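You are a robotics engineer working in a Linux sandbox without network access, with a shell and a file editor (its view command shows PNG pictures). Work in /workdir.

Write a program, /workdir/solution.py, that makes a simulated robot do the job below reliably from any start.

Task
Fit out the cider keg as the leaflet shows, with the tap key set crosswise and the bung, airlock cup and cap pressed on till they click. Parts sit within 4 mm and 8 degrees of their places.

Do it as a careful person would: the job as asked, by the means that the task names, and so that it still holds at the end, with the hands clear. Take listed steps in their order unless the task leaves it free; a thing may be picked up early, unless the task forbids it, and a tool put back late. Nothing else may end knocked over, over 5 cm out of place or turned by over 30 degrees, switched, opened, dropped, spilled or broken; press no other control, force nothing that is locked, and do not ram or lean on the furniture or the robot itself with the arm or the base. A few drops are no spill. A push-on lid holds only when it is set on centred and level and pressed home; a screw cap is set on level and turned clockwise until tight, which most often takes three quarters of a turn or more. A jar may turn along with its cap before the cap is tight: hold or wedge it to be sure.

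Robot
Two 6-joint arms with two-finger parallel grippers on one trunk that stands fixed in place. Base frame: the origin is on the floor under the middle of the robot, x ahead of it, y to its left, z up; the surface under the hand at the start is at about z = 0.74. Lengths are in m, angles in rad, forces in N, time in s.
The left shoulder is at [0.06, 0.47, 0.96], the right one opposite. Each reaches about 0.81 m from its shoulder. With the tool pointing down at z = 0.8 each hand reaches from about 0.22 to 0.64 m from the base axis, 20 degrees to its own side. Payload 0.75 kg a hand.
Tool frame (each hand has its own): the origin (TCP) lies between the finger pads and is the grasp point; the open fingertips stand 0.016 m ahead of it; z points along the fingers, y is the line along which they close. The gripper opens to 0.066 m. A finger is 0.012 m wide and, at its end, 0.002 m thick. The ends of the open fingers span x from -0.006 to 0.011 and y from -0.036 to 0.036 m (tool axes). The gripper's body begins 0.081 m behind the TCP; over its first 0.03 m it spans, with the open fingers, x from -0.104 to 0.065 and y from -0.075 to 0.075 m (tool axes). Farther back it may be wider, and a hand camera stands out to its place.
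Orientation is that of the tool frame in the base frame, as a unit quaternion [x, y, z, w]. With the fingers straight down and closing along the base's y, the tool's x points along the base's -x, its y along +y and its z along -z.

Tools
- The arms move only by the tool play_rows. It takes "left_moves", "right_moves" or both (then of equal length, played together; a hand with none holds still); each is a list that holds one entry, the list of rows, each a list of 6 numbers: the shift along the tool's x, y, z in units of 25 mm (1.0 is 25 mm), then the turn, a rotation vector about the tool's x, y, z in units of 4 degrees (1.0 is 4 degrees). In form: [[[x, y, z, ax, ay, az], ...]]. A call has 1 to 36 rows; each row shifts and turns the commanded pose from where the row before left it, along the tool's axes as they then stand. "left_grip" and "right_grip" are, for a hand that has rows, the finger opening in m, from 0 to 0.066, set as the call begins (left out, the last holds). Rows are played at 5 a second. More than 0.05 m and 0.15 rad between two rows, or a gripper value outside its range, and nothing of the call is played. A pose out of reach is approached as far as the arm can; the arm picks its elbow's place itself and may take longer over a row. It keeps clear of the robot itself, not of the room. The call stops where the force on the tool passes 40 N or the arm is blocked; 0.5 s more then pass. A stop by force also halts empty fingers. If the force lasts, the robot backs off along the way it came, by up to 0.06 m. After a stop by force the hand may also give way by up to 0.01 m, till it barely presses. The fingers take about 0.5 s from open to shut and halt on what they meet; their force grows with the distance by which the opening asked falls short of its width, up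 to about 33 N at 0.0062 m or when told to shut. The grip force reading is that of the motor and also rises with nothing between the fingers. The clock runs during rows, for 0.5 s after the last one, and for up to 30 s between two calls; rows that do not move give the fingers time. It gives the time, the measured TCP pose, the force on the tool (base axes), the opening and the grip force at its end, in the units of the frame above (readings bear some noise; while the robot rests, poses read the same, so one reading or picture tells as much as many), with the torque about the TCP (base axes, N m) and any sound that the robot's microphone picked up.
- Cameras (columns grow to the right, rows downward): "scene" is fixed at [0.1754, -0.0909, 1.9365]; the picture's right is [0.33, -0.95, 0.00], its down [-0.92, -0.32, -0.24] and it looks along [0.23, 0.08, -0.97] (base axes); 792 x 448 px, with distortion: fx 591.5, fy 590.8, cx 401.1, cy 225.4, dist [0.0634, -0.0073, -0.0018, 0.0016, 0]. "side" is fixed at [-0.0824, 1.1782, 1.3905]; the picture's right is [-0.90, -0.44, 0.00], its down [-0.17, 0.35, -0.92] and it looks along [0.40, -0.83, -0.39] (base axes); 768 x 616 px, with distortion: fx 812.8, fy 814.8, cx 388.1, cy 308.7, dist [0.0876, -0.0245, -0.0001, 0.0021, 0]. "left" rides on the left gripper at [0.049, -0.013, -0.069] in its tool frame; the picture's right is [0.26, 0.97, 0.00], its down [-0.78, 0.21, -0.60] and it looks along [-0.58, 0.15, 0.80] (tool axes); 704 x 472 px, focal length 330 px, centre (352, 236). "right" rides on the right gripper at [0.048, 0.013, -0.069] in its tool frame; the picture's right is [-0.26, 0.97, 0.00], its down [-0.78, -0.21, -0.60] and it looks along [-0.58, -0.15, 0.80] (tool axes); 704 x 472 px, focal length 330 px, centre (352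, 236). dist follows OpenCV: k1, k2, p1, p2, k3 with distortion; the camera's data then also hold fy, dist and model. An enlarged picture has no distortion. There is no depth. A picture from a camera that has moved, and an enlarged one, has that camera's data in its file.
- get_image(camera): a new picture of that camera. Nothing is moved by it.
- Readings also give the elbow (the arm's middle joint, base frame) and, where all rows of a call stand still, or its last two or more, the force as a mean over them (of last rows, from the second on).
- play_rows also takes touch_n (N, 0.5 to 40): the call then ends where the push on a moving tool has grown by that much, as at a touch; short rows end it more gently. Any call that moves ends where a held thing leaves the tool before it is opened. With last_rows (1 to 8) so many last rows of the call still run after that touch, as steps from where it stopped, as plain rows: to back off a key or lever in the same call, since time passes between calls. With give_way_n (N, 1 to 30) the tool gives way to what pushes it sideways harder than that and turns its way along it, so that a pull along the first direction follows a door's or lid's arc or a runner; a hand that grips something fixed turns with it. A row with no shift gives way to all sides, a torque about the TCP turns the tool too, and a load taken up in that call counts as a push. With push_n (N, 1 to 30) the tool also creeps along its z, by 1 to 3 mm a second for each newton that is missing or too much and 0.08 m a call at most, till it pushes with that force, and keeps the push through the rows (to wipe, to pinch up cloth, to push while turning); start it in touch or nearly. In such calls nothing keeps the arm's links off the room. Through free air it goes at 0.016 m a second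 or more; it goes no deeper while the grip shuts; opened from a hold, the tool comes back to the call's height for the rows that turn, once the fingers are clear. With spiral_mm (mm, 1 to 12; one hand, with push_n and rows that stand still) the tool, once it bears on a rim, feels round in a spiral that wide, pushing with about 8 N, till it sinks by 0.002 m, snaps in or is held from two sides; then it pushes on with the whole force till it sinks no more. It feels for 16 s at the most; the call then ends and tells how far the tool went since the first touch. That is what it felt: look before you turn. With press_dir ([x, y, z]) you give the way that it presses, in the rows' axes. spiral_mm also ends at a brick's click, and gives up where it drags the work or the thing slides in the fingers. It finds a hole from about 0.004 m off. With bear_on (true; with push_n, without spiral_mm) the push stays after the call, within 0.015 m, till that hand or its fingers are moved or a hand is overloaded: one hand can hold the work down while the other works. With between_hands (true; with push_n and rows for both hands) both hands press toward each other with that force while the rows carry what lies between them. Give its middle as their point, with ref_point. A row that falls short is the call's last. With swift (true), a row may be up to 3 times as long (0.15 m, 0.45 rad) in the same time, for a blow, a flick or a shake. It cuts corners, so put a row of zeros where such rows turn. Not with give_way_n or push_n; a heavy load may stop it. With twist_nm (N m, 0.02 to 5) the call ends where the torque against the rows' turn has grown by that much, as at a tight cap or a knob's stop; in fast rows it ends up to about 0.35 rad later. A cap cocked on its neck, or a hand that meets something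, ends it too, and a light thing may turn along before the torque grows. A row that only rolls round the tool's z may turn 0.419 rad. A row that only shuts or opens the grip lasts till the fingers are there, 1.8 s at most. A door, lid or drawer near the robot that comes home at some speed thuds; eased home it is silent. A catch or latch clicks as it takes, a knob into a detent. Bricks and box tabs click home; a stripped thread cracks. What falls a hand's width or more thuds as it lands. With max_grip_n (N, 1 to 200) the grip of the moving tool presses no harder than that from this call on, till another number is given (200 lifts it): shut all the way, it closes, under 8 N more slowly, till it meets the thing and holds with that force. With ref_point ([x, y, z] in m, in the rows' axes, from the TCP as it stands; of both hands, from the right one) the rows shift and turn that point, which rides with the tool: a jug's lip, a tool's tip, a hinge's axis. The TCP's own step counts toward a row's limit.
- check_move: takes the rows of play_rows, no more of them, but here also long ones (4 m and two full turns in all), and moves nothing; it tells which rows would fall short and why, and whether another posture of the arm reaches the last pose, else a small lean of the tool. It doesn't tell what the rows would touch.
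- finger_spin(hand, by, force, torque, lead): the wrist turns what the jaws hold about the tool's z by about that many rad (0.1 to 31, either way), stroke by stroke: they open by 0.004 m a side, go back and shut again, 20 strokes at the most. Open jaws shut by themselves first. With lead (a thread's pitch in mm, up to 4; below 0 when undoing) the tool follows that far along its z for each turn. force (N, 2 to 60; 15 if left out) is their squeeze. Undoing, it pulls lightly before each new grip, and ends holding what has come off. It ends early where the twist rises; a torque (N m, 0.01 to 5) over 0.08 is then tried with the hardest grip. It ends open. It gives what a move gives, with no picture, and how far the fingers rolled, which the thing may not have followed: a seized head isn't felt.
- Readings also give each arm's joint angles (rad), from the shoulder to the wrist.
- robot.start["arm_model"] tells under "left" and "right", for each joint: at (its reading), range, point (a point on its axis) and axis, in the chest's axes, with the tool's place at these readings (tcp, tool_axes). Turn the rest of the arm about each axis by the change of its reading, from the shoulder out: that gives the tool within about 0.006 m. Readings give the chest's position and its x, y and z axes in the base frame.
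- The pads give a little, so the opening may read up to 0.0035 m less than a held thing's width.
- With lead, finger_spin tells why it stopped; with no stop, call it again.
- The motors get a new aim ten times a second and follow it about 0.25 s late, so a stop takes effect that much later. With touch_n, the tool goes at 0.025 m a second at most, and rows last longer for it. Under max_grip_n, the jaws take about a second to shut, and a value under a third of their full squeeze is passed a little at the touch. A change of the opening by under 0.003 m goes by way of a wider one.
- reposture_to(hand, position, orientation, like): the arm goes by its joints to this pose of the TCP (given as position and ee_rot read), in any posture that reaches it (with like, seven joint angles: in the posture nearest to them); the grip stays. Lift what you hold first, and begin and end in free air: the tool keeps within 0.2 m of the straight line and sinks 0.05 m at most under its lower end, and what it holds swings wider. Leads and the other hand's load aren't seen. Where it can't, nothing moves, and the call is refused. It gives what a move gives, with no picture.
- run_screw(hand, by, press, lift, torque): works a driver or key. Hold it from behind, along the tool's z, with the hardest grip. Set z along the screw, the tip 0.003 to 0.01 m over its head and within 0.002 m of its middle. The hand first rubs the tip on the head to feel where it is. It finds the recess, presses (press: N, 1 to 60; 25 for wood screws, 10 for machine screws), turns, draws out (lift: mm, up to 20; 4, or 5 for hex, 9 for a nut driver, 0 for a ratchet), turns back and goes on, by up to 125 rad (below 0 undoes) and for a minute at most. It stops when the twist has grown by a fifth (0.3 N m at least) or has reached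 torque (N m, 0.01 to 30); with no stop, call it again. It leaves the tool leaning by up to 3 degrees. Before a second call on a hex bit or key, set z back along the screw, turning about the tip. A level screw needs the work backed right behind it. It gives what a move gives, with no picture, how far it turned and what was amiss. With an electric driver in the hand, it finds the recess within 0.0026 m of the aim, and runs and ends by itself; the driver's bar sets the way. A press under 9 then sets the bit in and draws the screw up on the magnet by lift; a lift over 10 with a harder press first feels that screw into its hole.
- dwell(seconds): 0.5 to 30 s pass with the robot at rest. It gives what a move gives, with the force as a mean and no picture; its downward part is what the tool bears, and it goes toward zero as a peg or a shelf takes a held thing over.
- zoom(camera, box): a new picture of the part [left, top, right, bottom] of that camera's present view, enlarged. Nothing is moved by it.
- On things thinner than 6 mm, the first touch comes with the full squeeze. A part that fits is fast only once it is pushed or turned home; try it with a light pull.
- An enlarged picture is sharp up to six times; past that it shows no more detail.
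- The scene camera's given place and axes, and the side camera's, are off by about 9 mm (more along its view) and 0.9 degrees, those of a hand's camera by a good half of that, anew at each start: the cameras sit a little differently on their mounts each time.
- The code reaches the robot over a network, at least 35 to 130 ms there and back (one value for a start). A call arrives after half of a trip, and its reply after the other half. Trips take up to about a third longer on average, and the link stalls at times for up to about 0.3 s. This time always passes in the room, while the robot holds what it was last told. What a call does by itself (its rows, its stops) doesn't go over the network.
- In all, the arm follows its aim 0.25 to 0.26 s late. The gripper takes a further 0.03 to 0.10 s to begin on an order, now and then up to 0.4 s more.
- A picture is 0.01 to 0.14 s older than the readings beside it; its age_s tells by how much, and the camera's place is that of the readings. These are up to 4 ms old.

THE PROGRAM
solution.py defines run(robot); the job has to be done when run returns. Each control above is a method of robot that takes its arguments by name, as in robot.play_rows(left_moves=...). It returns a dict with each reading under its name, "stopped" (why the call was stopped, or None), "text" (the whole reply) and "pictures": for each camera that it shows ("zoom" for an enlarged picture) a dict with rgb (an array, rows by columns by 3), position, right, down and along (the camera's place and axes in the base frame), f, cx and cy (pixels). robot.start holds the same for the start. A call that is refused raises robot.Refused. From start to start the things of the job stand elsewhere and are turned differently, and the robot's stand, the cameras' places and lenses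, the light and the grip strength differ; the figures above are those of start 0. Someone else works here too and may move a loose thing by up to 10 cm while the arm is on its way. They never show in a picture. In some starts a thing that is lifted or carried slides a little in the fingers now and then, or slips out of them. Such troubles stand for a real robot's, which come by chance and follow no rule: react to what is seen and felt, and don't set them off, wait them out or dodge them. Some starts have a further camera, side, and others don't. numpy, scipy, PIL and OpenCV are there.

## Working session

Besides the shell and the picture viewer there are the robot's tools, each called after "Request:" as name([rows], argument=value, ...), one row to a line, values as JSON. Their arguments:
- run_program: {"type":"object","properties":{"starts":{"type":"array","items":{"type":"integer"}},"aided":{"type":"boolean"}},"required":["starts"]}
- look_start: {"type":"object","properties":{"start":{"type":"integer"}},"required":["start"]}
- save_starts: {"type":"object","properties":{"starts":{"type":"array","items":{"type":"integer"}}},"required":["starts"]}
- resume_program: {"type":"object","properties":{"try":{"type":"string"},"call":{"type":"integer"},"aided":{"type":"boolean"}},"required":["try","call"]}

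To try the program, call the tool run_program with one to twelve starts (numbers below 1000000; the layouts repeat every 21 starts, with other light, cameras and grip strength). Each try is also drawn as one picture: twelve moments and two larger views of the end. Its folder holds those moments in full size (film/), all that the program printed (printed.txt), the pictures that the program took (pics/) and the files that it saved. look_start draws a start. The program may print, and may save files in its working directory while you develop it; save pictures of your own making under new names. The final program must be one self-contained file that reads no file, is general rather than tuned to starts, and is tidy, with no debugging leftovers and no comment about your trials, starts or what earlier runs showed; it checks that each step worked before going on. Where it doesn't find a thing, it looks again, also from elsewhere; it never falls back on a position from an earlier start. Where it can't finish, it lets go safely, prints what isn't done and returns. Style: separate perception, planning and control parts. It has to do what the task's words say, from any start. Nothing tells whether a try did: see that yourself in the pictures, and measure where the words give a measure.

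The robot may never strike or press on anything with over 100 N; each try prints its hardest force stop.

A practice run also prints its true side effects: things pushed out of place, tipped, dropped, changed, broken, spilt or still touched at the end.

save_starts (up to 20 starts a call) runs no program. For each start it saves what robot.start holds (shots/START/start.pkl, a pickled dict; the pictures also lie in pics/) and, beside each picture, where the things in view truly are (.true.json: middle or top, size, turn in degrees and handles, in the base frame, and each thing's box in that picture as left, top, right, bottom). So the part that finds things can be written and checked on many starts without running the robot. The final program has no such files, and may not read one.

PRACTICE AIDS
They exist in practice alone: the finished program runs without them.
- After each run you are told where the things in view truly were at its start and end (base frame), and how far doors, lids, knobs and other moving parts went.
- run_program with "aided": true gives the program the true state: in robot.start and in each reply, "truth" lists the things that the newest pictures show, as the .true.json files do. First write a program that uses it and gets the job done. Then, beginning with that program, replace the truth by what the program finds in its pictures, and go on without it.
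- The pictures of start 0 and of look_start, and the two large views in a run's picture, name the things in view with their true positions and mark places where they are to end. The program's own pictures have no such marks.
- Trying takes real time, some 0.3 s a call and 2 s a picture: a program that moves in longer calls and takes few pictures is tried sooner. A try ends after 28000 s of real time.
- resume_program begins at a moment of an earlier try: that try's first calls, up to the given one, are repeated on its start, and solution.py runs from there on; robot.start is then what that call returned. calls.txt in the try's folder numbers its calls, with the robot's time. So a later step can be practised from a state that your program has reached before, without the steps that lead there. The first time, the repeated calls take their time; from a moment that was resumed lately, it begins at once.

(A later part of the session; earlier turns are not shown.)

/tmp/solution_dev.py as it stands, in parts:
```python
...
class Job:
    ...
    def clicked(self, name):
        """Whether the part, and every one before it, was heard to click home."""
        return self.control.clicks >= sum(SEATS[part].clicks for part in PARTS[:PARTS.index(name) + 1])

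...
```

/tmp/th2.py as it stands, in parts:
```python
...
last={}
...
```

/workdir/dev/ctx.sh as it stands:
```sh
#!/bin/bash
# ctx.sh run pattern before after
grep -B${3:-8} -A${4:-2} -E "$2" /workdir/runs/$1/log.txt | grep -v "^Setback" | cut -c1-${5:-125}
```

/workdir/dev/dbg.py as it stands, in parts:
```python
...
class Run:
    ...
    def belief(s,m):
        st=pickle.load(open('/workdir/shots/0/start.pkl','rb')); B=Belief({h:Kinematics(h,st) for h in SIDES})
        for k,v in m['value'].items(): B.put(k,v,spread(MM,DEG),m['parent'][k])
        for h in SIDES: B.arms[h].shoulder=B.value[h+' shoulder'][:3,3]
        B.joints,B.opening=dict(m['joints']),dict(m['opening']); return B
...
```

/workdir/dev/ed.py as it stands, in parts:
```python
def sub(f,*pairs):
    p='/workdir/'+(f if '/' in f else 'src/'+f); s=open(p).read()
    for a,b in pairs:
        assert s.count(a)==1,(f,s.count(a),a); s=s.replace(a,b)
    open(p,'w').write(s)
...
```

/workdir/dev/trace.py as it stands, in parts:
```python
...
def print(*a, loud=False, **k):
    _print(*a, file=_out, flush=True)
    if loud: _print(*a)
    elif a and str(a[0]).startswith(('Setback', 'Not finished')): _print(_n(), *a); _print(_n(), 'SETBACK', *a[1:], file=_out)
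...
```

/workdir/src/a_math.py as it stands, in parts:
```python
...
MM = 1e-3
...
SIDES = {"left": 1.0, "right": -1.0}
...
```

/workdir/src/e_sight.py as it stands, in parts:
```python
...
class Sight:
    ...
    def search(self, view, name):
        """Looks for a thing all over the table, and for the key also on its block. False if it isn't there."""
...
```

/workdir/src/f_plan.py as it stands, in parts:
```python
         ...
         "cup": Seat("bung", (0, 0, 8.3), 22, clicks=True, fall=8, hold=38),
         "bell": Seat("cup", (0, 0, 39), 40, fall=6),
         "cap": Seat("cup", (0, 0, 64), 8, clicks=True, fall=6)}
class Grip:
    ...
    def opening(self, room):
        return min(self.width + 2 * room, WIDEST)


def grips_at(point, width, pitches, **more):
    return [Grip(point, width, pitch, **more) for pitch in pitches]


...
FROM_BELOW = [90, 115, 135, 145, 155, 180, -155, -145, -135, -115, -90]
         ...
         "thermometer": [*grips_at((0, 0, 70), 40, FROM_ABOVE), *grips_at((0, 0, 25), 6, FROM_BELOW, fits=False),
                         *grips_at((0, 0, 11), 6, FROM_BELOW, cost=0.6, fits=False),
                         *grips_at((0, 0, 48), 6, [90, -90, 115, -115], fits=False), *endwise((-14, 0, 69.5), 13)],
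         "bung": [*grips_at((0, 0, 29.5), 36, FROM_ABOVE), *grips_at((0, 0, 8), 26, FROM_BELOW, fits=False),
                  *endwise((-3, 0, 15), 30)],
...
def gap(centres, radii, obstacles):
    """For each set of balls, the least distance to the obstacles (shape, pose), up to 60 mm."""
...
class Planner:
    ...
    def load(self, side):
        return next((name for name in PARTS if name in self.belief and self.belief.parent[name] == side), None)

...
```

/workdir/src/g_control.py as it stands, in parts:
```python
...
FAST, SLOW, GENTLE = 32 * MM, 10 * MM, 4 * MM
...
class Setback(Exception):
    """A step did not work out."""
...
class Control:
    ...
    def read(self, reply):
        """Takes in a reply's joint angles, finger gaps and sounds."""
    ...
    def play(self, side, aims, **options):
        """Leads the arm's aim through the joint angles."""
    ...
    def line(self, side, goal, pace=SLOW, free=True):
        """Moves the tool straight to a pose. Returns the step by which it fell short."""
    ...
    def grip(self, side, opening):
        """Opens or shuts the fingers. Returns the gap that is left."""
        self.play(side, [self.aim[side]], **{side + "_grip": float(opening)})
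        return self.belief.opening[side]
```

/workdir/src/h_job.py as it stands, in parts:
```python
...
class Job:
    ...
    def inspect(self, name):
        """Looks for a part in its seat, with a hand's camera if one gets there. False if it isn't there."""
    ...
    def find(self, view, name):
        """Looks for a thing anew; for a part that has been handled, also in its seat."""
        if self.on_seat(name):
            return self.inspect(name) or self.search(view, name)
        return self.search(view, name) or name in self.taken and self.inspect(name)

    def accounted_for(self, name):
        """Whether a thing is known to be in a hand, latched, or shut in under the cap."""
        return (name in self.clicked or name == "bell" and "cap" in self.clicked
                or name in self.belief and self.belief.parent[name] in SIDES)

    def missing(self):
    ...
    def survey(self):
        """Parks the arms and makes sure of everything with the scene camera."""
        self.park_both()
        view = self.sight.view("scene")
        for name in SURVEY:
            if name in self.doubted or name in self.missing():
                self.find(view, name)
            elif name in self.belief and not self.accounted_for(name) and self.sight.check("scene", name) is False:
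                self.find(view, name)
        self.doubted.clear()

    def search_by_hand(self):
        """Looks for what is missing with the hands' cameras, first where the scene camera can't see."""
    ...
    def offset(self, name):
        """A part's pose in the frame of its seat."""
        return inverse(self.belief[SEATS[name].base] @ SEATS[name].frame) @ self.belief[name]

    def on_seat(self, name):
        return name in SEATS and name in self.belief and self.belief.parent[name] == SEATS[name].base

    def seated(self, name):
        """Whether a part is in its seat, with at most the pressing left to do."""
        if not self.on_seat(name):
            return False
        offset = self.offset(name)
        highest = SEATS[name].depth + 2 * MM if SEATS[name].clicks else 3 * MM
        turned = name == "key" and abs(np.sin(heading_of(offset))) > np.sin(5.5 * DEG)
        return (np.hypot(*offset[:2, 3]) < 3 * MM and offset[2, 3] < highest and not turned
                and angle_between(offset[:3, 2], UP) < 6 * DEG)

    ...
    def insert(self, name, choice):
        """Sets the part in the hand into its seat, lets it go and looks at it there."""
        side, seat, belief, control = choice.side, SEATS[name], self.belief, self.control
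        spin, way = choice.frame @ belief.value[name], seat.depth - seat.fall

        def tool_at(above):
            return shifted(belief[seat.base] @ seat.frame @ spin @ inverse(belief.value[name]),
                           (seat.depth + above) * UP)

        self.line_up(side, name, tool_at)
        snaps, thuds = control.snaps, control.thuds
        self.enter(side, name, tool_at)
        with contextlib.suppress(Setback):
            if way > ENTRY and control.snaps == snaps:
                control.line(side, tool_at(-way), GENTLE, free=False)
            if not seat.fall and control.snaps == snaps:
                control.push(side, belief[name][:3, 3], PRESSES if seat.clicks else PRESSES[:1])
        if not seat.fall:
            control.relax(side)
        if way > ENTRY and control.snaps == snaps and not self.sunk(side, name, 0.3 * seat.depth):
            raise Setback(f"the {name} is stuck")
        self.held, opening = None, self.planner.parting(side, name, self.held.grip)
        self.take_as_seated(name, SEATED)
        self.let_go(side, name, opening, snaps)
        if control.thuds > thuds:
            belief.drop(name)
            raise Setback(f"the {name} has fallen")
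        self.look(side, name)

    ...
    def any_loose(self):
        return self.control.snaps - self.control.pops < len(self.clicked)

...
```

```bash
cd /workdir; python - <<'E'
import glob,re,numpy as np
for part in ('bell','cup','cap'):
    z=[];lat=[];aft=[]
    for f in sorted(glob.glob('runs/04[68]_*/log.txt')+glob.glob('runs/05*/log.txt')):
        L=open(f).read().split('\n'); on=False; last=None
        for i,l in enumerate(L):
            if 'ENTER' in l: on=part in l; last=None
            m=re.search(part+r' in seat: \[(.*?)\] tilt \[(.*?)\]',l)
            if on and m: last=[float(x) for x in m.group(1).split()]
            if on and ' grip ' in l:
                on=False
                if last and last[2]<15:
                    z.append(last[2]); lat.append(np.hypot(*last[:2]))
                    for k in L[i:i+14]:
                        m=re.search(part+r' in seat: \[(.*?)\] tilt \[(.*?)\]',k)
                        if m: v=[float(x) for x in (m.group(1)+' '+m.group(2)).split()]; aft.append((np.hypot(*v[:2]),np.hypot(*v[3:]))); break
    if z: print(part,len(z),np.percentile(z,[0,5,25,50,75,95,100]).round(1),'lat',np.percentile(lat,[50,90,100]).round(1),'after',np.percentile(aft,[50,90,100],axis=0).round(1).T.tolist())
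E
dev/ctx.sh 051_start117 "left arm doesn't reach" 16 1 130; grep -A200 "left arm doesn't reach" runs/051_start117/log.txt | grep -v "see s/" | head -75 | tail -72| cut -c1-130
```

```text
bell 36 [ 0.2  2.4  4.8  6.   7.3  9.1 10.2] lat [1.  2.  2.1] after [[0.3, 0.8, 1.0], [0.2, 0.4, 4.8]]
cup 36 [ 4.3  5.3  7.4  8.4  9.4 12.7 13.4] lat [0.5 0.9 2.9] after [[0.1, 0.1, 0.2], [0.1, 0.2, 0.4]]
   #168 see l/bung 0.92 n113 d[-0.0 -0.3 -0.3][0.0 -0.1 0.2] sd[0.6 0.6 0.6]
   #169 move l 35mm short[0.8 2.8 0.2][0.0 -0.1 0.1] F[-8.7 1.4 4.3]
   #170 see l/bung 0.90 n113 d[0.0 -0.5 -0.2][-0.0 -0.0 0.1] sd[0.5 0.5 0.5]
   #171 move l 20mm short[-0.5 -0.0 1.2][-0.0 -0.0 0.1] F[-9.4 -0.1 4.3]
   #172 grip l 0 -> 34.2 F21
   #173 move l 45mm short[0.7 1.6 -0.5][0.3 0.2 0.1] F[8.7 -0.6 -5.3]
   #174 see l/bung 0.80 n88 d[1.2 -1.1 -0.3][-0.3 -0.5 -0.1] sd[1.1 1.5 1.1]
#174 t=257 INSERT bung o58 c0.6
   #175 move l 422mm short[-2.2 -0.6 -0.7][-0.2 -0.2 -0.2] F[-2.2 3.4 1.3]
   #176 see l/keg 0.63 n17 d[-0.1 -0.5 0.4][-0.0 -0.0 -0.0] sd[1.1 1.1 1.1]
   #176 see l/bung 0.81 n96 d[1.2 -1.3 -2.5][-4.2 -3.5 -0.4] sd[1.8 1.8 2.0]
      bung in seat: [-1.8 0.8 71.4] tilt [3.7 -3.7] sd [0.7 0.6 0.6]
   #177 move l 34mm short[0.0 -1.1 0.4][0.1 0.1 0.1] F[3.4 -2.8 2.5]
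   #178 see l/keg 0.88 n85 d[0.1 -0.5 0.4][-0.0 -0.0 -0.1] sd[0.8 0.7 0.7]
   #178 see l/bung 0.76 n100 d[0.8 -0.6 -2.2][-2.0 -2.1 -0.1] sd[1.9 1.9 2.0]
      bung in seat: [0.6 0.1 34.7] tilt [2.5 -1.8] sd [0.6 0.5 0.5]
#178 SETBACK the left arm doesn't reach
#178 t=265 GET_CLEAR
   #179 grip r 66 -> 66.0 F0
#179 t=266 SURVEY
   #180 move l 744mm short[-1.0 -3.3 0.1][0.0 0.1 0.2] F[6.5 3.8 2.6]
#190 t=273 SEARCH_BY_HAND
#190 t=273 FIT bung
#190 t=273 PASS_OVER bung
   #191 move l 537mm short[-1.3 1.2 -0.8][-0.2 0.2 -0.1] F[2.5 0.1 3.4]
   #192 push l relax moved[0.3 -0.4 0.4][-0.1 0.0 0.2] F[2.1 0.0 -0.8] lead[-1.0 0.0 0.0 -4.0 2.0 1.0]
#192 t=282 GRASP bung R x0 z8 w26 p135 o48 c7.8
   #193 grip r 48 -> 48.0 F0
   #194 move r 602mm short[-3.2 -1.3 0.7][0.1 0.2 0.3] F[-5.8 -8.8 -5.2]
   #195 see r/bung 0.81 n107 d[-0.4 -5.8 -3.1][8.6 -3.2 6.2] sd[1.8 2.5 2.4]
   #196 move r 54mm short[2.5 0.5 -0.9][0.1 -0.2 -0.3] F[0.4 1.1 4.3]
   #197 see r/bung 0.88 n108 d[-0.7 0.1 0.4][0.0 -0.0 -0.0] sd[0.6 0.7 0.7]
   #198 move r 36mm short[-0.3 0.5 -0.0][-0.2 -0.1 -0.0] F[-6.2 -9.8 -3.5]
   #199 see r/bung 0.90 n108 d[-0.4 0.0 0.2][-0.1 -0.0 0.0] sd[0.5 0.5 0.5]
   #200 move r 21mm short[-0.6 0.4 -1.0][-0.0 -0.1 0.1] F[-5.5 -10.2 -3.0]
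   #201 grip r 0 -> 33.7 F21
Setback: the fingers missed the bung
#201 SETBACK the fingers missed the bung
#201 t=296 GET_CLEAR
   #202 grip r 43 -> 42.7 F0
   #203 move r 30mm short[0.5 0.6 1.6][0.3 0.2 -0.0] F[6.8 10.0 1.9]
   #204 move r 30mm short[0.5 0.9 1.6][0.2 -0.0 0.2] F[7.0 10.0 2.0]
#204 t=301 SURVEY
   #205 move l 536mm short[1.8 -0.3 2.2][0.5 -0.1 0.2] F[0.7 -0.7 -5.1]
   #206 move r 622mm short[1.7 1.0 1.1][0.1 -0.0 -0.1] F[6.3 -4.1 3.5]
#216 t=312 SEARCH_BY_HAND
#216 t=312 FIT bung
#216 t=312 PASS_OVER bung
   #217 move l 584mm short[-5.4 -0.7 4.2][-0.4 0.3 -0.4] F[-5.8 6.7 -2.5]
   #218 push l relax moved[0.3 -0.2 -0.0][0.2 0.2 0.2] F[-4.3 3.5 -3.4] lead[0.0 0.0 0.0 0.0 2.0 -5.0]
#218 t=319 GRASP bung R x0 z8 w26 p135 o48 c7.8
   #219 grip r 48 -> 47.7 F0
   #220 move r 570mm short[-0.8 2.1 0.2][0.4 0.1 0.5] F[-5.3 -6.7 -6.1]
   #221 see r/bung 0.93 n109 d[0.5 -1.6 -2.3][2.6 -2.2 1.7] sd[1.8 2.1 2.6]
   #222 move r 56mm short[-2.3 -0.8 -0.8][-0.0 -0.1 -0.2] F[0.7 -1.7 2.9]
   #223 see r/bung 0.92 n107 d[0.1 0.0 0.5][0.1 -0.0 -0.0] sd[0.6 0.6 0.6]
   #224 move r 35mm short[-0.9 -0.9 -1.0][-0.3 -0.1 0.1] F[-4.9 -7.8 -5.7]
   #225 see r/bung 0.92 n109 d[0.1 0.2 -0.2][-0.0 0.0 0.0] sd[0.5 0.5 0.5]
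   #226 move r 20mm short[0.2 -0.7 -0.3][-0.1 0.1 -0.1] F[-4.4 -9.0 -5.7]
   #227 grip r 0 -> 33.7 F21
Setback: the fingers missed the bung
#227 SETBACK the fingers missed the bung
#227 t=333 GET_CLEAR
   #228 grip r 43 -> 42.7 F0
   #229 move r 30mm short[-0.2 -1.4 0.0][-0.2 -0.1 -0.0] F[6.0 9.6 4.3]
   #230 move r 30mm short[0.0 -1.2 -0.2][-0.1 -0.1 -0.0] F[5.6 8.3 4.5]
#230 t=337 SURVEY
   #231 move l 583mm short[0.3 2.8 -1.9][0.2 -0.3 0.1] F[6.5 4.1 4.1]
   #232 move r 602mm short[1.2 -1.9 2.1][-0.4 0.1 -0.2] F[6.6 -4.2 3.2]
#242 t=348 SET_DOWN
   #243 move l 667mm short[1.8 -2.1 2.5][-0.3 -0.2 0.2] F[-5.5 8.6 -0.6]
   #244 see l/bung 0.51 n117 d[0.1 0.2 -0.9][-0.2 0.1 -0.1] sd[0.6 1.1 1.1]
   #245 move l 53mm short[0.1 -0.7 1.0][-0.2 -0.1 -0.1] F[0.1 -1.1 2.6]
   #246 see l/bung 0.47 n117 d[-0.0 -0.1 -0.1][-0.2 0.0 -0.0] sd[0.3 0.3 0.4]
   #246 see l/bung 0.87 n113 d[-0.7 -2.3 0.3][-5.7 1.7 0.1] sd[1.4 4.2 3.0]
   #247 move l 35mm short[-1.2 1.7 -1.4][0.3 0.3 0.2] F[1.9 -2.3 3.0]
   #248 see l/bung 0.87 n113 d[0.0 -0.0 -0.0][-0.0 -0.0 0.0] sd[0.3 0.3 0.3]
   #249 move l 22mm short[-2.0 2.5 -1.2][0.4 0.2 -0.2] F[-0.7 0.7 2.4]
   #250 move l 3mm short[-0.2 -0.6 0.7][-0.0 0.1 -0.1] F[6.8 -10.3 -1.4]
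   #251 grip l 58 -> 57.9 F0
   #252 move l 55mm short[1.4 -1.5 1.5][-0.2 0.1 0.2] F[6.0 -8.7 -4.0]
#252 t=366 SURVEY
   #253 move l 664mm short[0.6 1.9 -1.3][-0.2 -0.2 0.1] F[5.5 3.5 3.3]
   #260 search scene bung [291.0 -22.3 756.0] tilt 0
#264 t=372 SEARCH_BY_HAND
#264 t=372 FIT bung
#264 t=372 PICK bung
#264 t=372 GRASP bung R x0 z30 w36 p30 o58 c0.6
   #265 grip r 58 -> 57.8 F0
   #266 move r 583mm short[-2.4 0.5 1.7][0.1 -0.2 0.3] F[-5.9 -7.2 1.3]
```

```bash
cd /workdir; python - <<'E'
exec(open('/workdir/dev/ed.py').read())
sub('f_plan.py',('''(0, 0, 39), 40, fall=6)''','''(0, 0, 39), 40, fall=9)'''),
('''                         *grips_at((0, 0, 11), 6, FROM_BELOW, cost=0.6, fits=False),
''','''                         *grips_at((0, 0, 11), 6, FROM_BELOW, cost=0.6, fits=False),
                         *grips_at((0, 0, 6), 6, [135, 145, 150, -150, -145, -135], cost=2.0, fits=False),
'''),('''*grips_at((0, 0, 8), 26, FROM_BELOW''','''*grips_at((0, 0, 6), 26, FROM_BELOW'''))
sub('g_control.py',('''        """Opens or shuts the fingers. Returns the gap that is left."""
        self.play(side, [self.aim[side]], **{side + "_grip": float(opening)})
''','''        """Opens or shuts the fingers, and eases them off if they open against something. Returns their gap."""
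        self.play(side, [self.aim[side]], **{side + "_grip": float(opening)})
        if self.belief.opening[side] < opening - 4 * MM:
            self.play(side, [self.aim[side]], **{side + "_grip": max(self.belief.opening[side] - 3.5 * MM, 0.0)})
'''))
sub('h_job.py',('''            raise Setback(f"the {name} is stuck")
''','''            raise Setback(f"the {name} is stuck")
        if name == "bell" and self.offset(name)[2, 3] < 0.5 * seat.fall:
            control.line(side, tool_at(-way), GENTLE)  # any lower, the fingers would open inside the cup
'''),
('''        return (name in self.clicked or name == "bell" and "cap" in self.clicked
                or name in self.belief and self.belief.parent[name] in SIDES)
''','''        latched = (name in self.clicked or name == "bell" and "cap" in self.clicked) and not self.any_loose()
        return latched or name in self.belief and self.belief.parent[name] in SIDES
'''),
('''        self.doubted.clear()
''','''        self.doubted.clear()
        self.clicked = set(filter(self.on_seat, self.clicked))
'''))
E
python - <<'E'
import glob,pickle,numpy as np
bad=[]
for f in sorted(glob.glob('/workdir/runs/05*/trace.pkl')):
    T=pickle.load(open(f,'rb'))
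    for i,(k,a,r) in enumerate(T['calls']):
        for s in ('left','right'):
            if s+'_grip' in a and a[s+'_grip']-r[s+'_finger_gap']>0.0015: bad.append((f.split('/')[-2],i+1,round(a[s+'_grip']*1e3,1),round(r[s+'_finger_gap']*1e3,1)))
print(bad)
E
```

```text
[('051_start112', 307, 64.0, 62.2), ('051_start114', 349, 64.0, 62.3), ('051_start120', 361, 44.0, 27.3), ('051_start120', 368, 36.6, 27.6), ('051_start123', 363, 66.0, 64.1)]
```

```bash
cd /workdir; python - <<'E'
exec(open('/workdir/dev/ed.py').read())
sub('h_job.py',('''        self.clicked = set(filter(self.on_seat, self.clicked))
''',''),
('''        if self.on_seat(name):
            return self.inspect(name) or self.search(view, name)
        return self.search(view, name) or name in self.taken and self.inspect(name)
''','''        if not self.on_seat(name):
            if not self.search(view, name) and name in self.taken:
                self.inspect(name)
        elif not self.inspect(name):
            self.clicked.discard(name)
            self.search(view, name)
'''))
sub('g_control.py',('''        self.play(side, [self.aim[side]], **{side + "_grip": float(opening)})
        if self.belief.opening[side] < opening - 4 * MM:
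            self.play(side, [self.aim[side]], **{side + "_grip": max(self.belief.opening[side] - 3.5 * MM, 0.0)})
''','''        for again in (False, False, True):
            asked = max(self.belief.opening[side] - 3.5 * MM, 0) if again else opening
            self.play(side, [self.aim[side]], **{side + "_grip": float(asked)})
            if self.belief.opening[side] > opening - 4 * MM:
                break
'''))
sub('g_control.py',('for again in (False, False, True)','for blocked in (False, False, True)'),('0) if again else','0) if blocked else'))
E
grep -n "self.find(" src/*.py; sed -n '/def grip/,$p' src/g_control.py; dev/build.sh; timeout 500 python dev/sim.py "[1,18]"; timeout 300 python dev/bench.py "[1,14,18]" q | cut -c1-200
```

```text
src/h_job.py:131:                self.find(view, name)
src/h_job.py:133:                self.find(view, name)
    def grip(self, side, opening):
        """Opens or shuts the fingers, and eases them off if they open against something. Returns their gap."""
        for blocked in (False, False, True):
            asked = max(self.belief.opening[side] - 3.5 * MM, 0) if blocked else opening
            self.play(side, [self.aim[side]], **{side + "_grip": float(asked)})
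            if self.belief.opening[side] > opening - 4 * MM:
                break
        return self.belief.opening[side]
2538 solution.py
1 13s the L x0 z70 w40 p30 o62 c1.1 | KEY_TURNING l [0. 0.] 45 c4.8 | key L x-15 z40 w12 p40 o34 c4.2 | W1 d299 e54 0s | the L x0 z70 w40 p30 o62 c0.4 | W1 d356 e34 0s | bun L x0 z30 w36 p30 o58 c0.6 | W1 d326 e37 0s | cup L x0 z58 w36 p40 o58 c5.4 | W1 d292 e33 0s | bel R x0 z41 w22 p40 o44 c0.5 | W1 d327 e45 0s | cap R x0 z17 w42 p40 o64 c0.7 | W1 d256 e37 0s
18 6s the L x0 z70 w40 p30 o62 c0.4 | key L x-15 z40 w12 p40 o34 c3.3 | W1 d318 e43 0s | the L x0 z70 w40 p30 o62 c0.2 | W1 d280 e34 0s | bun L x0 z30 w36 p40 o58 c1.3 | W1 d309 e33 0s | cup R x0 z58 w36 p40 o58 c0.4 | W1 d290 e40 0s | bel R x0 z41 w22 p40 o44 c0.5 | W1 d305 e36 0s | cap R x0 z17 w42 p40 o64 c0.7 | W1 d244 e42 0s
1 keg 0.93 lea 0.93 tal 0.86 low 0.77 key bun 0.96 cap 0.90 bel 0.81 the 0.93 cup 0.58
14 keg 0.93 lea 0.94 tal 0.88 low 0.88 key bun 0.94 cap 0.94 bel 0.83 the 0.82#2 cup 0.59
18 keg 0.93 lea 0.93 tal 0.87 low 0.85 key bun 0.95 cap 0.92 bel 0.90 the 0.99 cup 0.61
```

Request:
run_program(starts=[148,169,190,144,165,141,138,121,122,124,125,126], aided=false)

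```text
start 148: the program ran to its end; ended at 636 s after 483 calls; force stops 0; side effects: none; picture: runs/052_start148/film.png
truly, at the start (base frame, m): oak keg middle [0.389, 0.052, 0.831], turned -133.0 degrees; tap key middle [0.619, 0.217, 0.811], turned -115.0 degrees; dial thermometer middle [0.656, 0.155, 0.778], turned 153.0 degrees; airlock bell middle [0.573, -0.348, 0.763], turned 146.0 degrees; bored bung middle [0.393, 0.358, 0.755], turned 50.0 degrees; airlock cup middle [0.626, 0.025, 0.779], turned -132.0 degrees; airlock cap middle [0.457, -0.339, 0.753], turned -56.0 degrees; low fitting block middle [0.54, -0.2, 0.754], turned -90.0 degrees
truly, at the end (base frame, m): oak keg middle [0.389, 0.052, 0.831], turned -133.0 degrees; tap key middle [0.31, -0.031, 0.815], turned -44.0 degrees; dial thermometer middle [0.444, 0.11, 0.901], turned -173.0 degrees; airlock bell middle [0.408, 0.073, 0.973], turned -109.0 degrees; bored bung middle [0.407, 0.072, 0.918], turned 33.0 degrees; airlock cup middle [0.407, 0.072, 0.951], turned -77.0 degrees; airlock cap middle [0.408, 0.072, 0.99], turned -114.0 degrees
#296 Setback: the cup doesn't go in
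real 614 s cpu 45 s calls 483 pics 244

start 169: the program ran to its end; ended at 541 s after 420 calls; force stops 0; side effects: none; picture: runs/052_start169/film.png
truly, at the start (base frame, m): oak keg middle [0.389, 0.052, 0.831], turned -133.0 degrees; tap key middle [0.619, 0.217, 0.811], turned -115.0 degrees; dial thermometer middle [0.656, 0.155, 0.778], turned 153.0 degrees; airlock bell middle [0.573, -0.348, 0.763], turned 146.0 degrees; bored bung middle [0.393, 0.358, 0.755], turned 50.0 degrees; airlock cup middle [0.626, 0.025, 0.779], turned -132.0 degrees; airlock cap middle [0.457, -0.339, 0.753], turned -56.0 degrees; low fitting block middle [0.54, -0.2, 0.754], turned -90.0 degrees
truly, at the end (base frame, m): oak keg middle [0.389, 0.052, 0.831], turned -133.0 degrees; tap key middle [0.31, -0.031, 0.815], turned -41.0 degrees; dial thermometer middle [0.443, 0.111, 0.901], turned -127.0 degrees; airlock bell middle [0.408, 0.073, 0.973], turned 131.0 degrees; bored bung middle [0.407, 0.072, 0.918], turned -6.0 degrees; airlock cup middle [0.407, 0.072, 0.951], turned -75.0 degrees; airlock cap middle [0.408, 0.072, 0.99], turned -108.0 degrees
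#199 Setback: the bung is not where it was
real 591 s cpu 42 s calls 420 pics 224

start 190: the program ran to its end; ended at 1316 s after 877 calls; force stops 0; side effects: none; picture: runs/052_start190/film.png
truly, at the start (base frame, m): oak keg middle [0.389, 0.052, 0.831], turned -133.0 degrees; tap key middle [0.619, 0.217, 0.811], turned -115.0 degrees; dial thermometer middle [0.656, 0.155, 0.778], turned 153.0 degrees; airlock bell middle [0.573, -0.348, 0.763], turned 146.0 degrees; bored bung middle [0.393, 0.358, 0.755], turned 50.0 degrees; airlock cup middle [0.626, 0.025, 0.779], turned -132.0 degrees; airlock cap middle [0.457, -0.339, 0.753], turned -56.0 degrees; low fitting block middle [0.54, -0.2, 0.754], turned -90.0 degrees; tall fitting block middle [0.633, 0.247, 0.776], turned -115.0 degrees
truly, at the end (base frame, m): oak keg middle [0.389, 0.052, 0.831], turned -133.0 degrees; tap key middle [0.31, -0.032, 0.815], turned -43.0 degrees; dial thermometer middle [0.443, 0.11, 0.901], turned -153.0 degrees; airlock bell middle [0.173, -0.012, 0.751], turned 87.0 degrees; bored bung middle [0.482, 0.379, 0.757], turned -168.0 degrees; airlock cup middle [0.475, 0.411, 0.758], turned 11.0 degrees; airlock cap middle [0.39, 0.075, 0.929], turned -102.0 degrees
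#269 Setback: the cup is not where it was
#286 Setback: the cup is not where it was
#309 Setback: the cup is not where it was
#348 Setback: the cup is not to be seen
#364 Setback: the cup is not where it was
#413 Setback: the cup is not to be seen
#463 Setback: the cup is not where it was
#641 Setback: the cap doesn't sit right
#693 Setback: the cap is not where it was
#750 Setback: there is no free way for the left arm
#771 Setback: there is no free way for the left arm
#814 Setback: the left hand is held up
#818 Setback: there is no free way for the left arm
#822 Setback: there is no free way for the left arm
#846 Setback: there is no free way for the left arm
#877 Not finished (too many setbacks): the bung is not fitted; the bell is not fitted; the cap is not fitted
real 1239 s cpu 147 s calls 877 pics 475

start 144: the program ran to its end; ended at 522 s after 420 calls; force stops 0; side effects: none; picture: runs/052_start144/film.png
truly, at the start (base frame, m): oak keg middle [0.473, 0.039, 0.831], turned 24.0 degrees; tap key middle [0.487, 0.299, 0.811], turned -120.0 degrees; dial thermometer middle [0.572, 0.368, 0.79], turned -20.0 degrees; airlock bell middle [0.367, -0.12, 0.763], turned 30.0 degrees; bored bung middle [0.676, 0.158, 0.755], turned 66.0 degrees; airlock cup middle [0.382, -0.177, 0.779], turned -10.0 degrees; airlock cap middle [0.51, -0.284, 0.753], turned 0.0 degrees; low fitting block middle [0.54, -0.2, 0.754], turned -90.0 degrees; tall fitting block middle [0.503, 0.328, 0.776], turned -120.0 degrees
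truly, at the end (base frame, m): oak keg middle [0.473, 0.039, 0.831], turned 24.0 degrees; tap key middle [0.578, 0.085, 0.815], turned 114.0 degrees; dial thermometer middle [0.401, 0.007, 0.901], turned -106.0 degrees; airlock bell middle [0.448, 0.03, 0.973], turned -45.0 degrees; bored bung middle [0.448, 0.028, 0.918], turned 101.0 degrees; airlock cup middle [0.448, 0.028, 0.951], turned -95.0 degrees; airlock cap middle [0.449, 0.028, 0.99], turned -36.0 degrees
real 521 s cpu 31 s calls 420 pics 210

start 165: the program ran to its end; ended at 502 s after 399 calls; force stops 0; side effects: none; picture: runs/052_start165/film.png
truly, at the start (base frame, m): oak keg middle [0.473, 0.039, 0.831], turned 24.0 degrees; tap key middle [0.487, 0.299, 0.811], turned -120.0 degrees; dial thermometer middle [0.572, 0.368, 0.79], turned -20.0 degrees; airlock bell middle [0.367, -0.12, 0.763], turned 30.0 degrees; bored bung middle [0.676, 0.158, 0.755], turned 66.0 degrees; airlock cup middle [0.382, -0.177, 0.779], turned -10.0 degrees; airlock cap middle [0.51, -0.284, 0.753], turned 0.0 degrees; low fitting block middle [0.54, -0.2, 0.754], turned -90.0 degrees; tall fitting block middle [0.503, 0.328, 0.776], turned -120.0 degrees
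truly, at the end (base frame, m): oak keg middle [0.473, 0.039, 0.831], turned 24.0 degrees; tap key middle [0.578, 0.085, 0.815], turned 114.0 degrees; dial thermometer middle [0.401, 0.007, 0.901], turned -95.0 degrees; airlock bell middle [0.448, 0.029, 0.973], turned -46.0 degrees; bored bung middle [0.448, 0.028, 0.918], turned 109.0 degrees; airlock cup middle [0.448, 0.028, 0.951], turned -96.0 degrees; airlock cap middle [0.448, 0.028, 0.99], turned -36.0 degrees
real 531 s cpu 31 s calls 399 pics 206

start 141: the program ran to its end; ended at 564 s after 409 calls; force stops 0; side effects: none; picture: runs/052_start141/film.png
truly, at the start (base frame, m): oak keg middle [0.559, -0.077, 0.831], turned -86.0 degrees; tap key middle [0.659, 0.202, 0.811], turned -87.0 degrees; dial thermometer middle [0.537, 0.411, 0.778], turned -67.0 degrees; airlock bell middle [0.477, -0.415, 0.763], turned 63.0 degrees; bored bung middle [0.512, 0.114, 0.755], turned 107.0 degrees; airlock cup middle [0.404, -0.064, 0.779], turned -95.0 degrees; airlock cap middle [0.484, -0.322, 0.753], turned -92.0 degrees; tall fitting block middle [0.657, 0.235, 0.776], turned -87.0 degrees; low fitting block middle [0.59, -0.3, 0.754], turned -90.0 degrees
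truly, at the end (base frame, m): oak keg middle [0.559, -0.077, 0.831], turned -86.0 degrees; tap key middle [0.567, -0.191, 0.815], turned -176.0 degrees; dial thermometer middle [0.553, 0.002, 0.901], turned -101.0 degrees; airlock bell middle [0.557, -0.05, 0.973], turned 4.0 degrees; bored bung middle [0.558, -0.049, 0.918], turned 40.0 degrees; airlock cup middle [0.558, -0.049, 0.951], turned -41.0 degrees; airlock cap middle [0.558, -0.049, 0.99], turned -153.0 degrees
real 564 s cpu 42 s calls 409 pics 199

start 138: the program ran to its end; ended at 480 s after 368 calls; force stops 0; side effects: none; picture: runs/052_start138/film.png
truly, at the start (base frame, m): oak keg middle [0.529, -0.047, 0.831], turned 176.0 degrees; tap key middle [0.497, 0.138, 0.811], turned -72.0 degrees; dial thermometer middle [0.409, 0.157, 0.778], turned -127.0 degrees; airlock bell middle [0.371, -0.309, 0.763], turned -158.0 degrees; bored bung middle [0.584, 0.328, 0.755], turned 140.0 degrees; airlock cup middle [0.363, -0.389, 0.779], turned -100.0 degrees; airlock cap middle [0.564, -0.388, 0.753], turned 165.0 degrees; tall fitting block middle [0.488, 0.169, 0.776], turned -72.0 degrees
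truly, at the end (base frame, m): oak keg middle [0.527, -0.048, 0.831], turned 175.0 degrees; tap key middle [0.413, -0.037, 0.815], turned -97.0 degrees; dial thermometer middle [0.606, -0.055, 0.901], turned -70.0 degrees; airlock bell middle [0.553, -0.051, 0.973], turned -27.0 degrees; bored bung middle [0.554, -0.05, 0.918], turned 153.0 degrees; airlock cup middle [0.554, -0.05, 0.951], turned -179.0 degrees; airlock cap middle [0.554, -0.05, 0.99], turned 144.0 degrees
real 481 s cpu 35 s calls 368 pics 192

start 121: the program ran to its end; ended at 594 s after 442 calls; force stops 0; side effects: none; picture: runs/052_start121/film.png
truly, at the start (base frame, m): oak keg middle [0.504, -0.028, 0.831], turned 19.0 degrees; tap key middle [0.649, 0.212, 0.811], turned -129.0 degrees; dial thermometer middle [0.412, 0.325, 0.778], turned -157.0 degrees; airlock bell middle [0.335, -0.342, 0.763], turned 86.0 degrees; bored bung middle [0.481, 0.152, 0.755], turned 161.0 degrees; airlock cup middle [0.446, -0.225, 0.779], turned 14.0 degrees; airlock cap middle [0.513, -0.336, 0.753], turned 125.0 degrees; low fitting block middle [0.59, -0.25, 0.754], turned -90.0 degrees; tall fitting block middle [0.67, 0.238, 0.776], turned -129.0 degrees
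truly, at the end (base frame, m): oak keg middle [0.504, -0.028, 0.831], turned 19.0 degrees; tap key middle [0.612, 0.009, 0.815], turned 109.0 degrees; dial thermometer middle [0.43, -0.054, 0.901], turned -44.0 degrees; airlock bell middle [0.478, -0.037, 0.973], turned 26.0 degrees; bored bung middle [0.478, -0.037, 0.918], turned -99.0 degrees; airlock cup middle [0.478, -0.037, 0.951], turned -28.0 degrees; airlock cap middle [0.479, -0.037, 0.99], turned 94.0 degrees
#177 Setback: the bung is not where it was
#226 Setback: the left hand is held up
real 591 s cpu 44 s calls 442 pics 220

start 122: the program ran to its end; ended at 657 s after 446 calls; force stops 0; side effects: none; picture: runs/052_start122/film.png
truly, at the start (base frame, m): oak keg middle [0.553, -0.054, 0.831], turned -102.0 degrees; tap key middle [0.602, 0.168, 0.811], turned -104.0 degrees; dial thermometer middle [0.548, 0.364, 0.778], turned -24.0 degrees; airlock bell middle [0.4, -0.085, 0.763], turned -156.0 degrees; bored bung middle [0.363, 0.164, 0.755], turned 159.0 degrees; airlock cup middle [0.324, -0.34, 0.779], turned 164.0 degrees; airlock cap middle [0.302, -0.199, 0.753], turned -76.0 degrees; low fitting block middle [0.54, -0.25, 0.754], turned -90.0 degrees; tall fitting block middle [0.61, 0.2, 0.776], turned -104.0 degrees
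truly, at the end (base frame, m): oak keg middle [0.553, -0.054, 0.831], turned -102.0 degrees; tap key middle [0.528, -0.166, 0.815], turned -12.0 degrees; dial thermometer middle [0.57, 0.023, 0.901], turned -118.0 degrees; airlock bell middle [0.557, -0.027, 0.973], turned -106.0 degrees; bored bung middle [0.558, -0.028, 0.918], turned -58.0 degrees; airlock cup middle [0.558, -0.028, 0.951], turned 74.0 degrees; airlock cap middle [0.559, -0.028, 0.99], turned 171.0 degrees
#209 Setback: the right arm was stopped: stopped in row 1 (right hand): the held thing left the tool; the commanded pose is now the measured one
real 607 s cpu 48 s calls 446 pics 216

start 124: the program ran to its end; ended at 534 s after 400 calls; force stops 0; side effects: none; picture: runs/052_start124/film.png
truly, at the start (base frame, m): oak keg middle [0.503, 0.04, 0.831], turned -13.0 degrees; tap key middle [0.576, 0.255, 0.811], turned -67.0 degrees; dial thermometer middle [0.7, 0.395, 0.778], turned -25.0 degrees; airlock bell middle [0.595, -0.326, 0.763], turned -19.0 degrees; bored bung middle [0.455, 0.212, 0.755], turned 16.0 degrees; airlock cup middle [0.641, -0.112, 0.779], turned -137.0 degrees; airlock cap middle [0.525, -0.328, 0.753], turned 72.0 degrees; low fitting block middle [0.54, -0.2, 0.754], turned -90.0 degrees
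truly, at the end (base frame, m): oak keg middle [0.495, 0.018, 0.831], turned 12.0 degrees; tap key middle [0.607, 0.041, 0.815], turned -77.0 degrees; dial thermometer middle [0.417, 0.002, 0.901], turned 97.0 degrees; airlock bell middle [0.47, 0.013, 0.973], turned 64.0 degrees; bored bung middle [0.468, 0.013, 0.918], turned -34.0 degrees; airlock cup middle [0.468, 0.013, 0.951], turned -107.0 degrees; airlock cap middle [0.469, 0.013, 0.99], turned 39.0 degrees
real 550 s cpu 46 s calls 400 pics 197

start 125: the program ran to its end; ended at 510 s after 370 calls; force stops 0; side effects: none; picture: runs/052_start125/film.png
truly, at the start (base frame, m): oak keg middle [0.323, -0.066, 0.831], turned 99.0 degrees; tap key middle [0.573, 0.155, 0.811], turned -104.0 degrees; dial thermometer middle [0.476, 0.46, 0.778], turned 50.0 degrees; airlock bell middle [0.459, -0.416, 0.763], turned -95.0 degrees; bored bung middle [0.447, 0.214, 0.755], turned 170.0 degrees; airlock cup middle [0.474, 0.094, 0.779], turned -160.0 degrees; airlock cap middle [0.568, -0.033, 0.753], turned 132.0 degrees; low fitting block middle [0.54, -0.25, 0.754], turned -90.0 degrees
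truly, at the end (base frame, m): oak keg middle [0.323, -0.066, 0.831], turned 99.0 degrees; tap key middle [0.305, 0.047, 0.815], turned -170.0 degrees; dial thermometer middle [0.336, -0.144, 0.901], turned 150.0 degrees; airlock bell middle [0.327, -0.094, 0.973], turned -116.0 degrees; bored bung middle [0.328, -0.093, 0.918], turned 78.0 degrees; airlock cup middle [0.328, -0.093, 0.951], turned 139.0 degrees; airlock cap middle [0.328, -0.092, 0.99], turned 152.0 degrees
real 499 s cpu 36 s calls 370 pics 184

start 126: the program ran to its end; ended at 521 s after 388 calls; force stops 0; side effects: none; picture: runs/052_start126/film.png
truly, at the start (base frame, m): oak keg middle [0.424, 0.105, 0.831], turned -160.0 degrees; tap key middle [0.545, 0.334, 0.811], turned -112.0 degrees; dial thermometer middle [0.291, 0.416, 0.778], turned -178.0 degrees; airlock bell middle [0.446, -0.281, 0.763], turned 42.0 degrees; bored bung middle [0.403, 0.336, 0.755], turned -109.0 degrees; airlock cup middle [0.323, -0.269, 0.779], turned -42.0 degrees; airlock cap middle [0.434, -0.351, 0.753], turned -129.0 degrees; low fitting block middle [0.54, -0.2, 0.754], turned -90.0 degrees; tall fitting block middle [0.557, 0.364, 0.776], turned -112.0 degrees
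truly, at the end (base frame, m): oak keg middle [0.424, 0.105, 0.831], turned -160.0 degrees; tap key middle [0.317, 0.065, 0.815], turned -70.0 degrees; dial thermometer middle [0.498, 0.133, 0.901], turned 36.0 degrees; airlock bell middle [0.449, 0.115, 0.973], turned 1.0 degrees; bored bung middle [0.45, 0.114, 0.918], turned 180.0 degrees; airlock cup middle [0.45, 0.114, 0.951], turned -117.0 degrees; airlock cap middle [0.45, 0.115, 0.99], turned 5.0 degrees
real 548 s cpu 36 s calls 388 pics 199
```

```bash
cd /workdir; grep -n "TEXT\|SETBACK\| t=\|search " runs/052_start190/log.txt | grep -v "SURVEY\|GET_CLEAR\|SEARCH_BY\|CALIB" | sed -n '28,100p' | cut -c1-110
```

```text
248:#187 t=283 WATCH right thermometer
256:#190 t=291 ENTER left thermometer
293:#216 t=317 FIT bung
294:#216 t=317 PICK bung
295:#216 t=317 GRASP bung L x0 z30 w36 p30 o58 c0.6
308:#228 t=335 INSERT bung o58 c0.3
323:#236 t=349 WATCH right bung
331:#239 t=355 ENTER left bung
340:   #245 TEXT heard: snap
363:#262 t=378 FIT cup
364:#262 t=378 PICK cup
365:#262 t=378 GRASP cup R x0 z58 w36 p70 o58 c7.1
374:#269 SETBACK the cup is not where it was
388:   #282 search scene cup [628.3 26.1 778.7] tilt 0
390:#282 t=400 FIT cup
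391:#282 t=400 PICK cup
392:#282 t=400 GRASP cup R x0 z58 w36 p55 o58 c7.6
398:#286 SETBACK the cup is not where it was
415:   #302 search scene cup [629.2 26.5 778.5] tilt 2
417:#302 t=427 FIT cup
418:#302 t=427 PICK cup
419:#302 t=427 GRASP cup R x0 z58 w36 p70 o58 c7.4
428:#309 SETBACK the cup is not where it was
442:   #322 search scene cup False
445:   #326 search left cup False
448:   #329 search right cup False
451:   #332 search left cup False
454:   #335 search right cup False
457:   #338 search left cup False
460:   #347 search right cup False
462:#348 t=515 FIT cup
464:#348 SETBACK the cup is not to be seen
477:   #360 search scene cup [628.2 26.3 778.8] tilt 0
479:#360 t=517 FIT cup
480:#360 t=517 PICK cup
481:#360 t=517 GRASP cup R x0 z58 w36 p55 o58 c7.6
487:#364 SETBACK the cup is not where it was
504:   #380 search scene cup False
507:   #384 search left cup False
510:   #391 search right cup False
513:   #394 search left cup False
516:   #404 search right cup False
519:   #409 search left cup False
522:   #412 search right cup False
524:#413 t=610 FIT cup
526:#413 SETBACK the cup is not to be seen
539:   #425 search scene cup False
542:   #427 search left cup False
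545:   #431 search right cup False
548:   #436 search left cup False
551:   #446 search right cup False
554:   #449 search left cup False
557:   #458 search right cup [694.6 757.8 757.6] tilt 90
559:#459 t=681 FIT cup
560:#459 t=681 PICK cup
561:#459 t=681 GRASP cup L x0 z58 w36 p40 o58 c1.6
567:#463 SETBACK the cup is not where it was
581:   #476 search scene cup False
584:   #479 search left cup False
587:   #487 search right cup False
590:   #491 search left cup [628.8 26.4 779.3] tilt 0
592:#492 t=731 FIT cup
593:#492 t=731 PICK cup
594:#492 t=731 GRASP cup R x0 z58 w36 p55 o58 c8.3
609:#504 t=754 INSERT cup o58 c0.2
635:#514 t=766 WATCH left cup
645:#517 t=771 ENTER right cup
719:#547 t=800 TAP cup
749:   #562 TEXT heard: snap
762:#573 t=829 FIT bell
763:#573 t=829 PICK bell
764:#573 t=829 GRASP bell R x0 z41 w22 p40 o44 c0.5
776:#584 t=846 INSERT bell o44 c0.2
```

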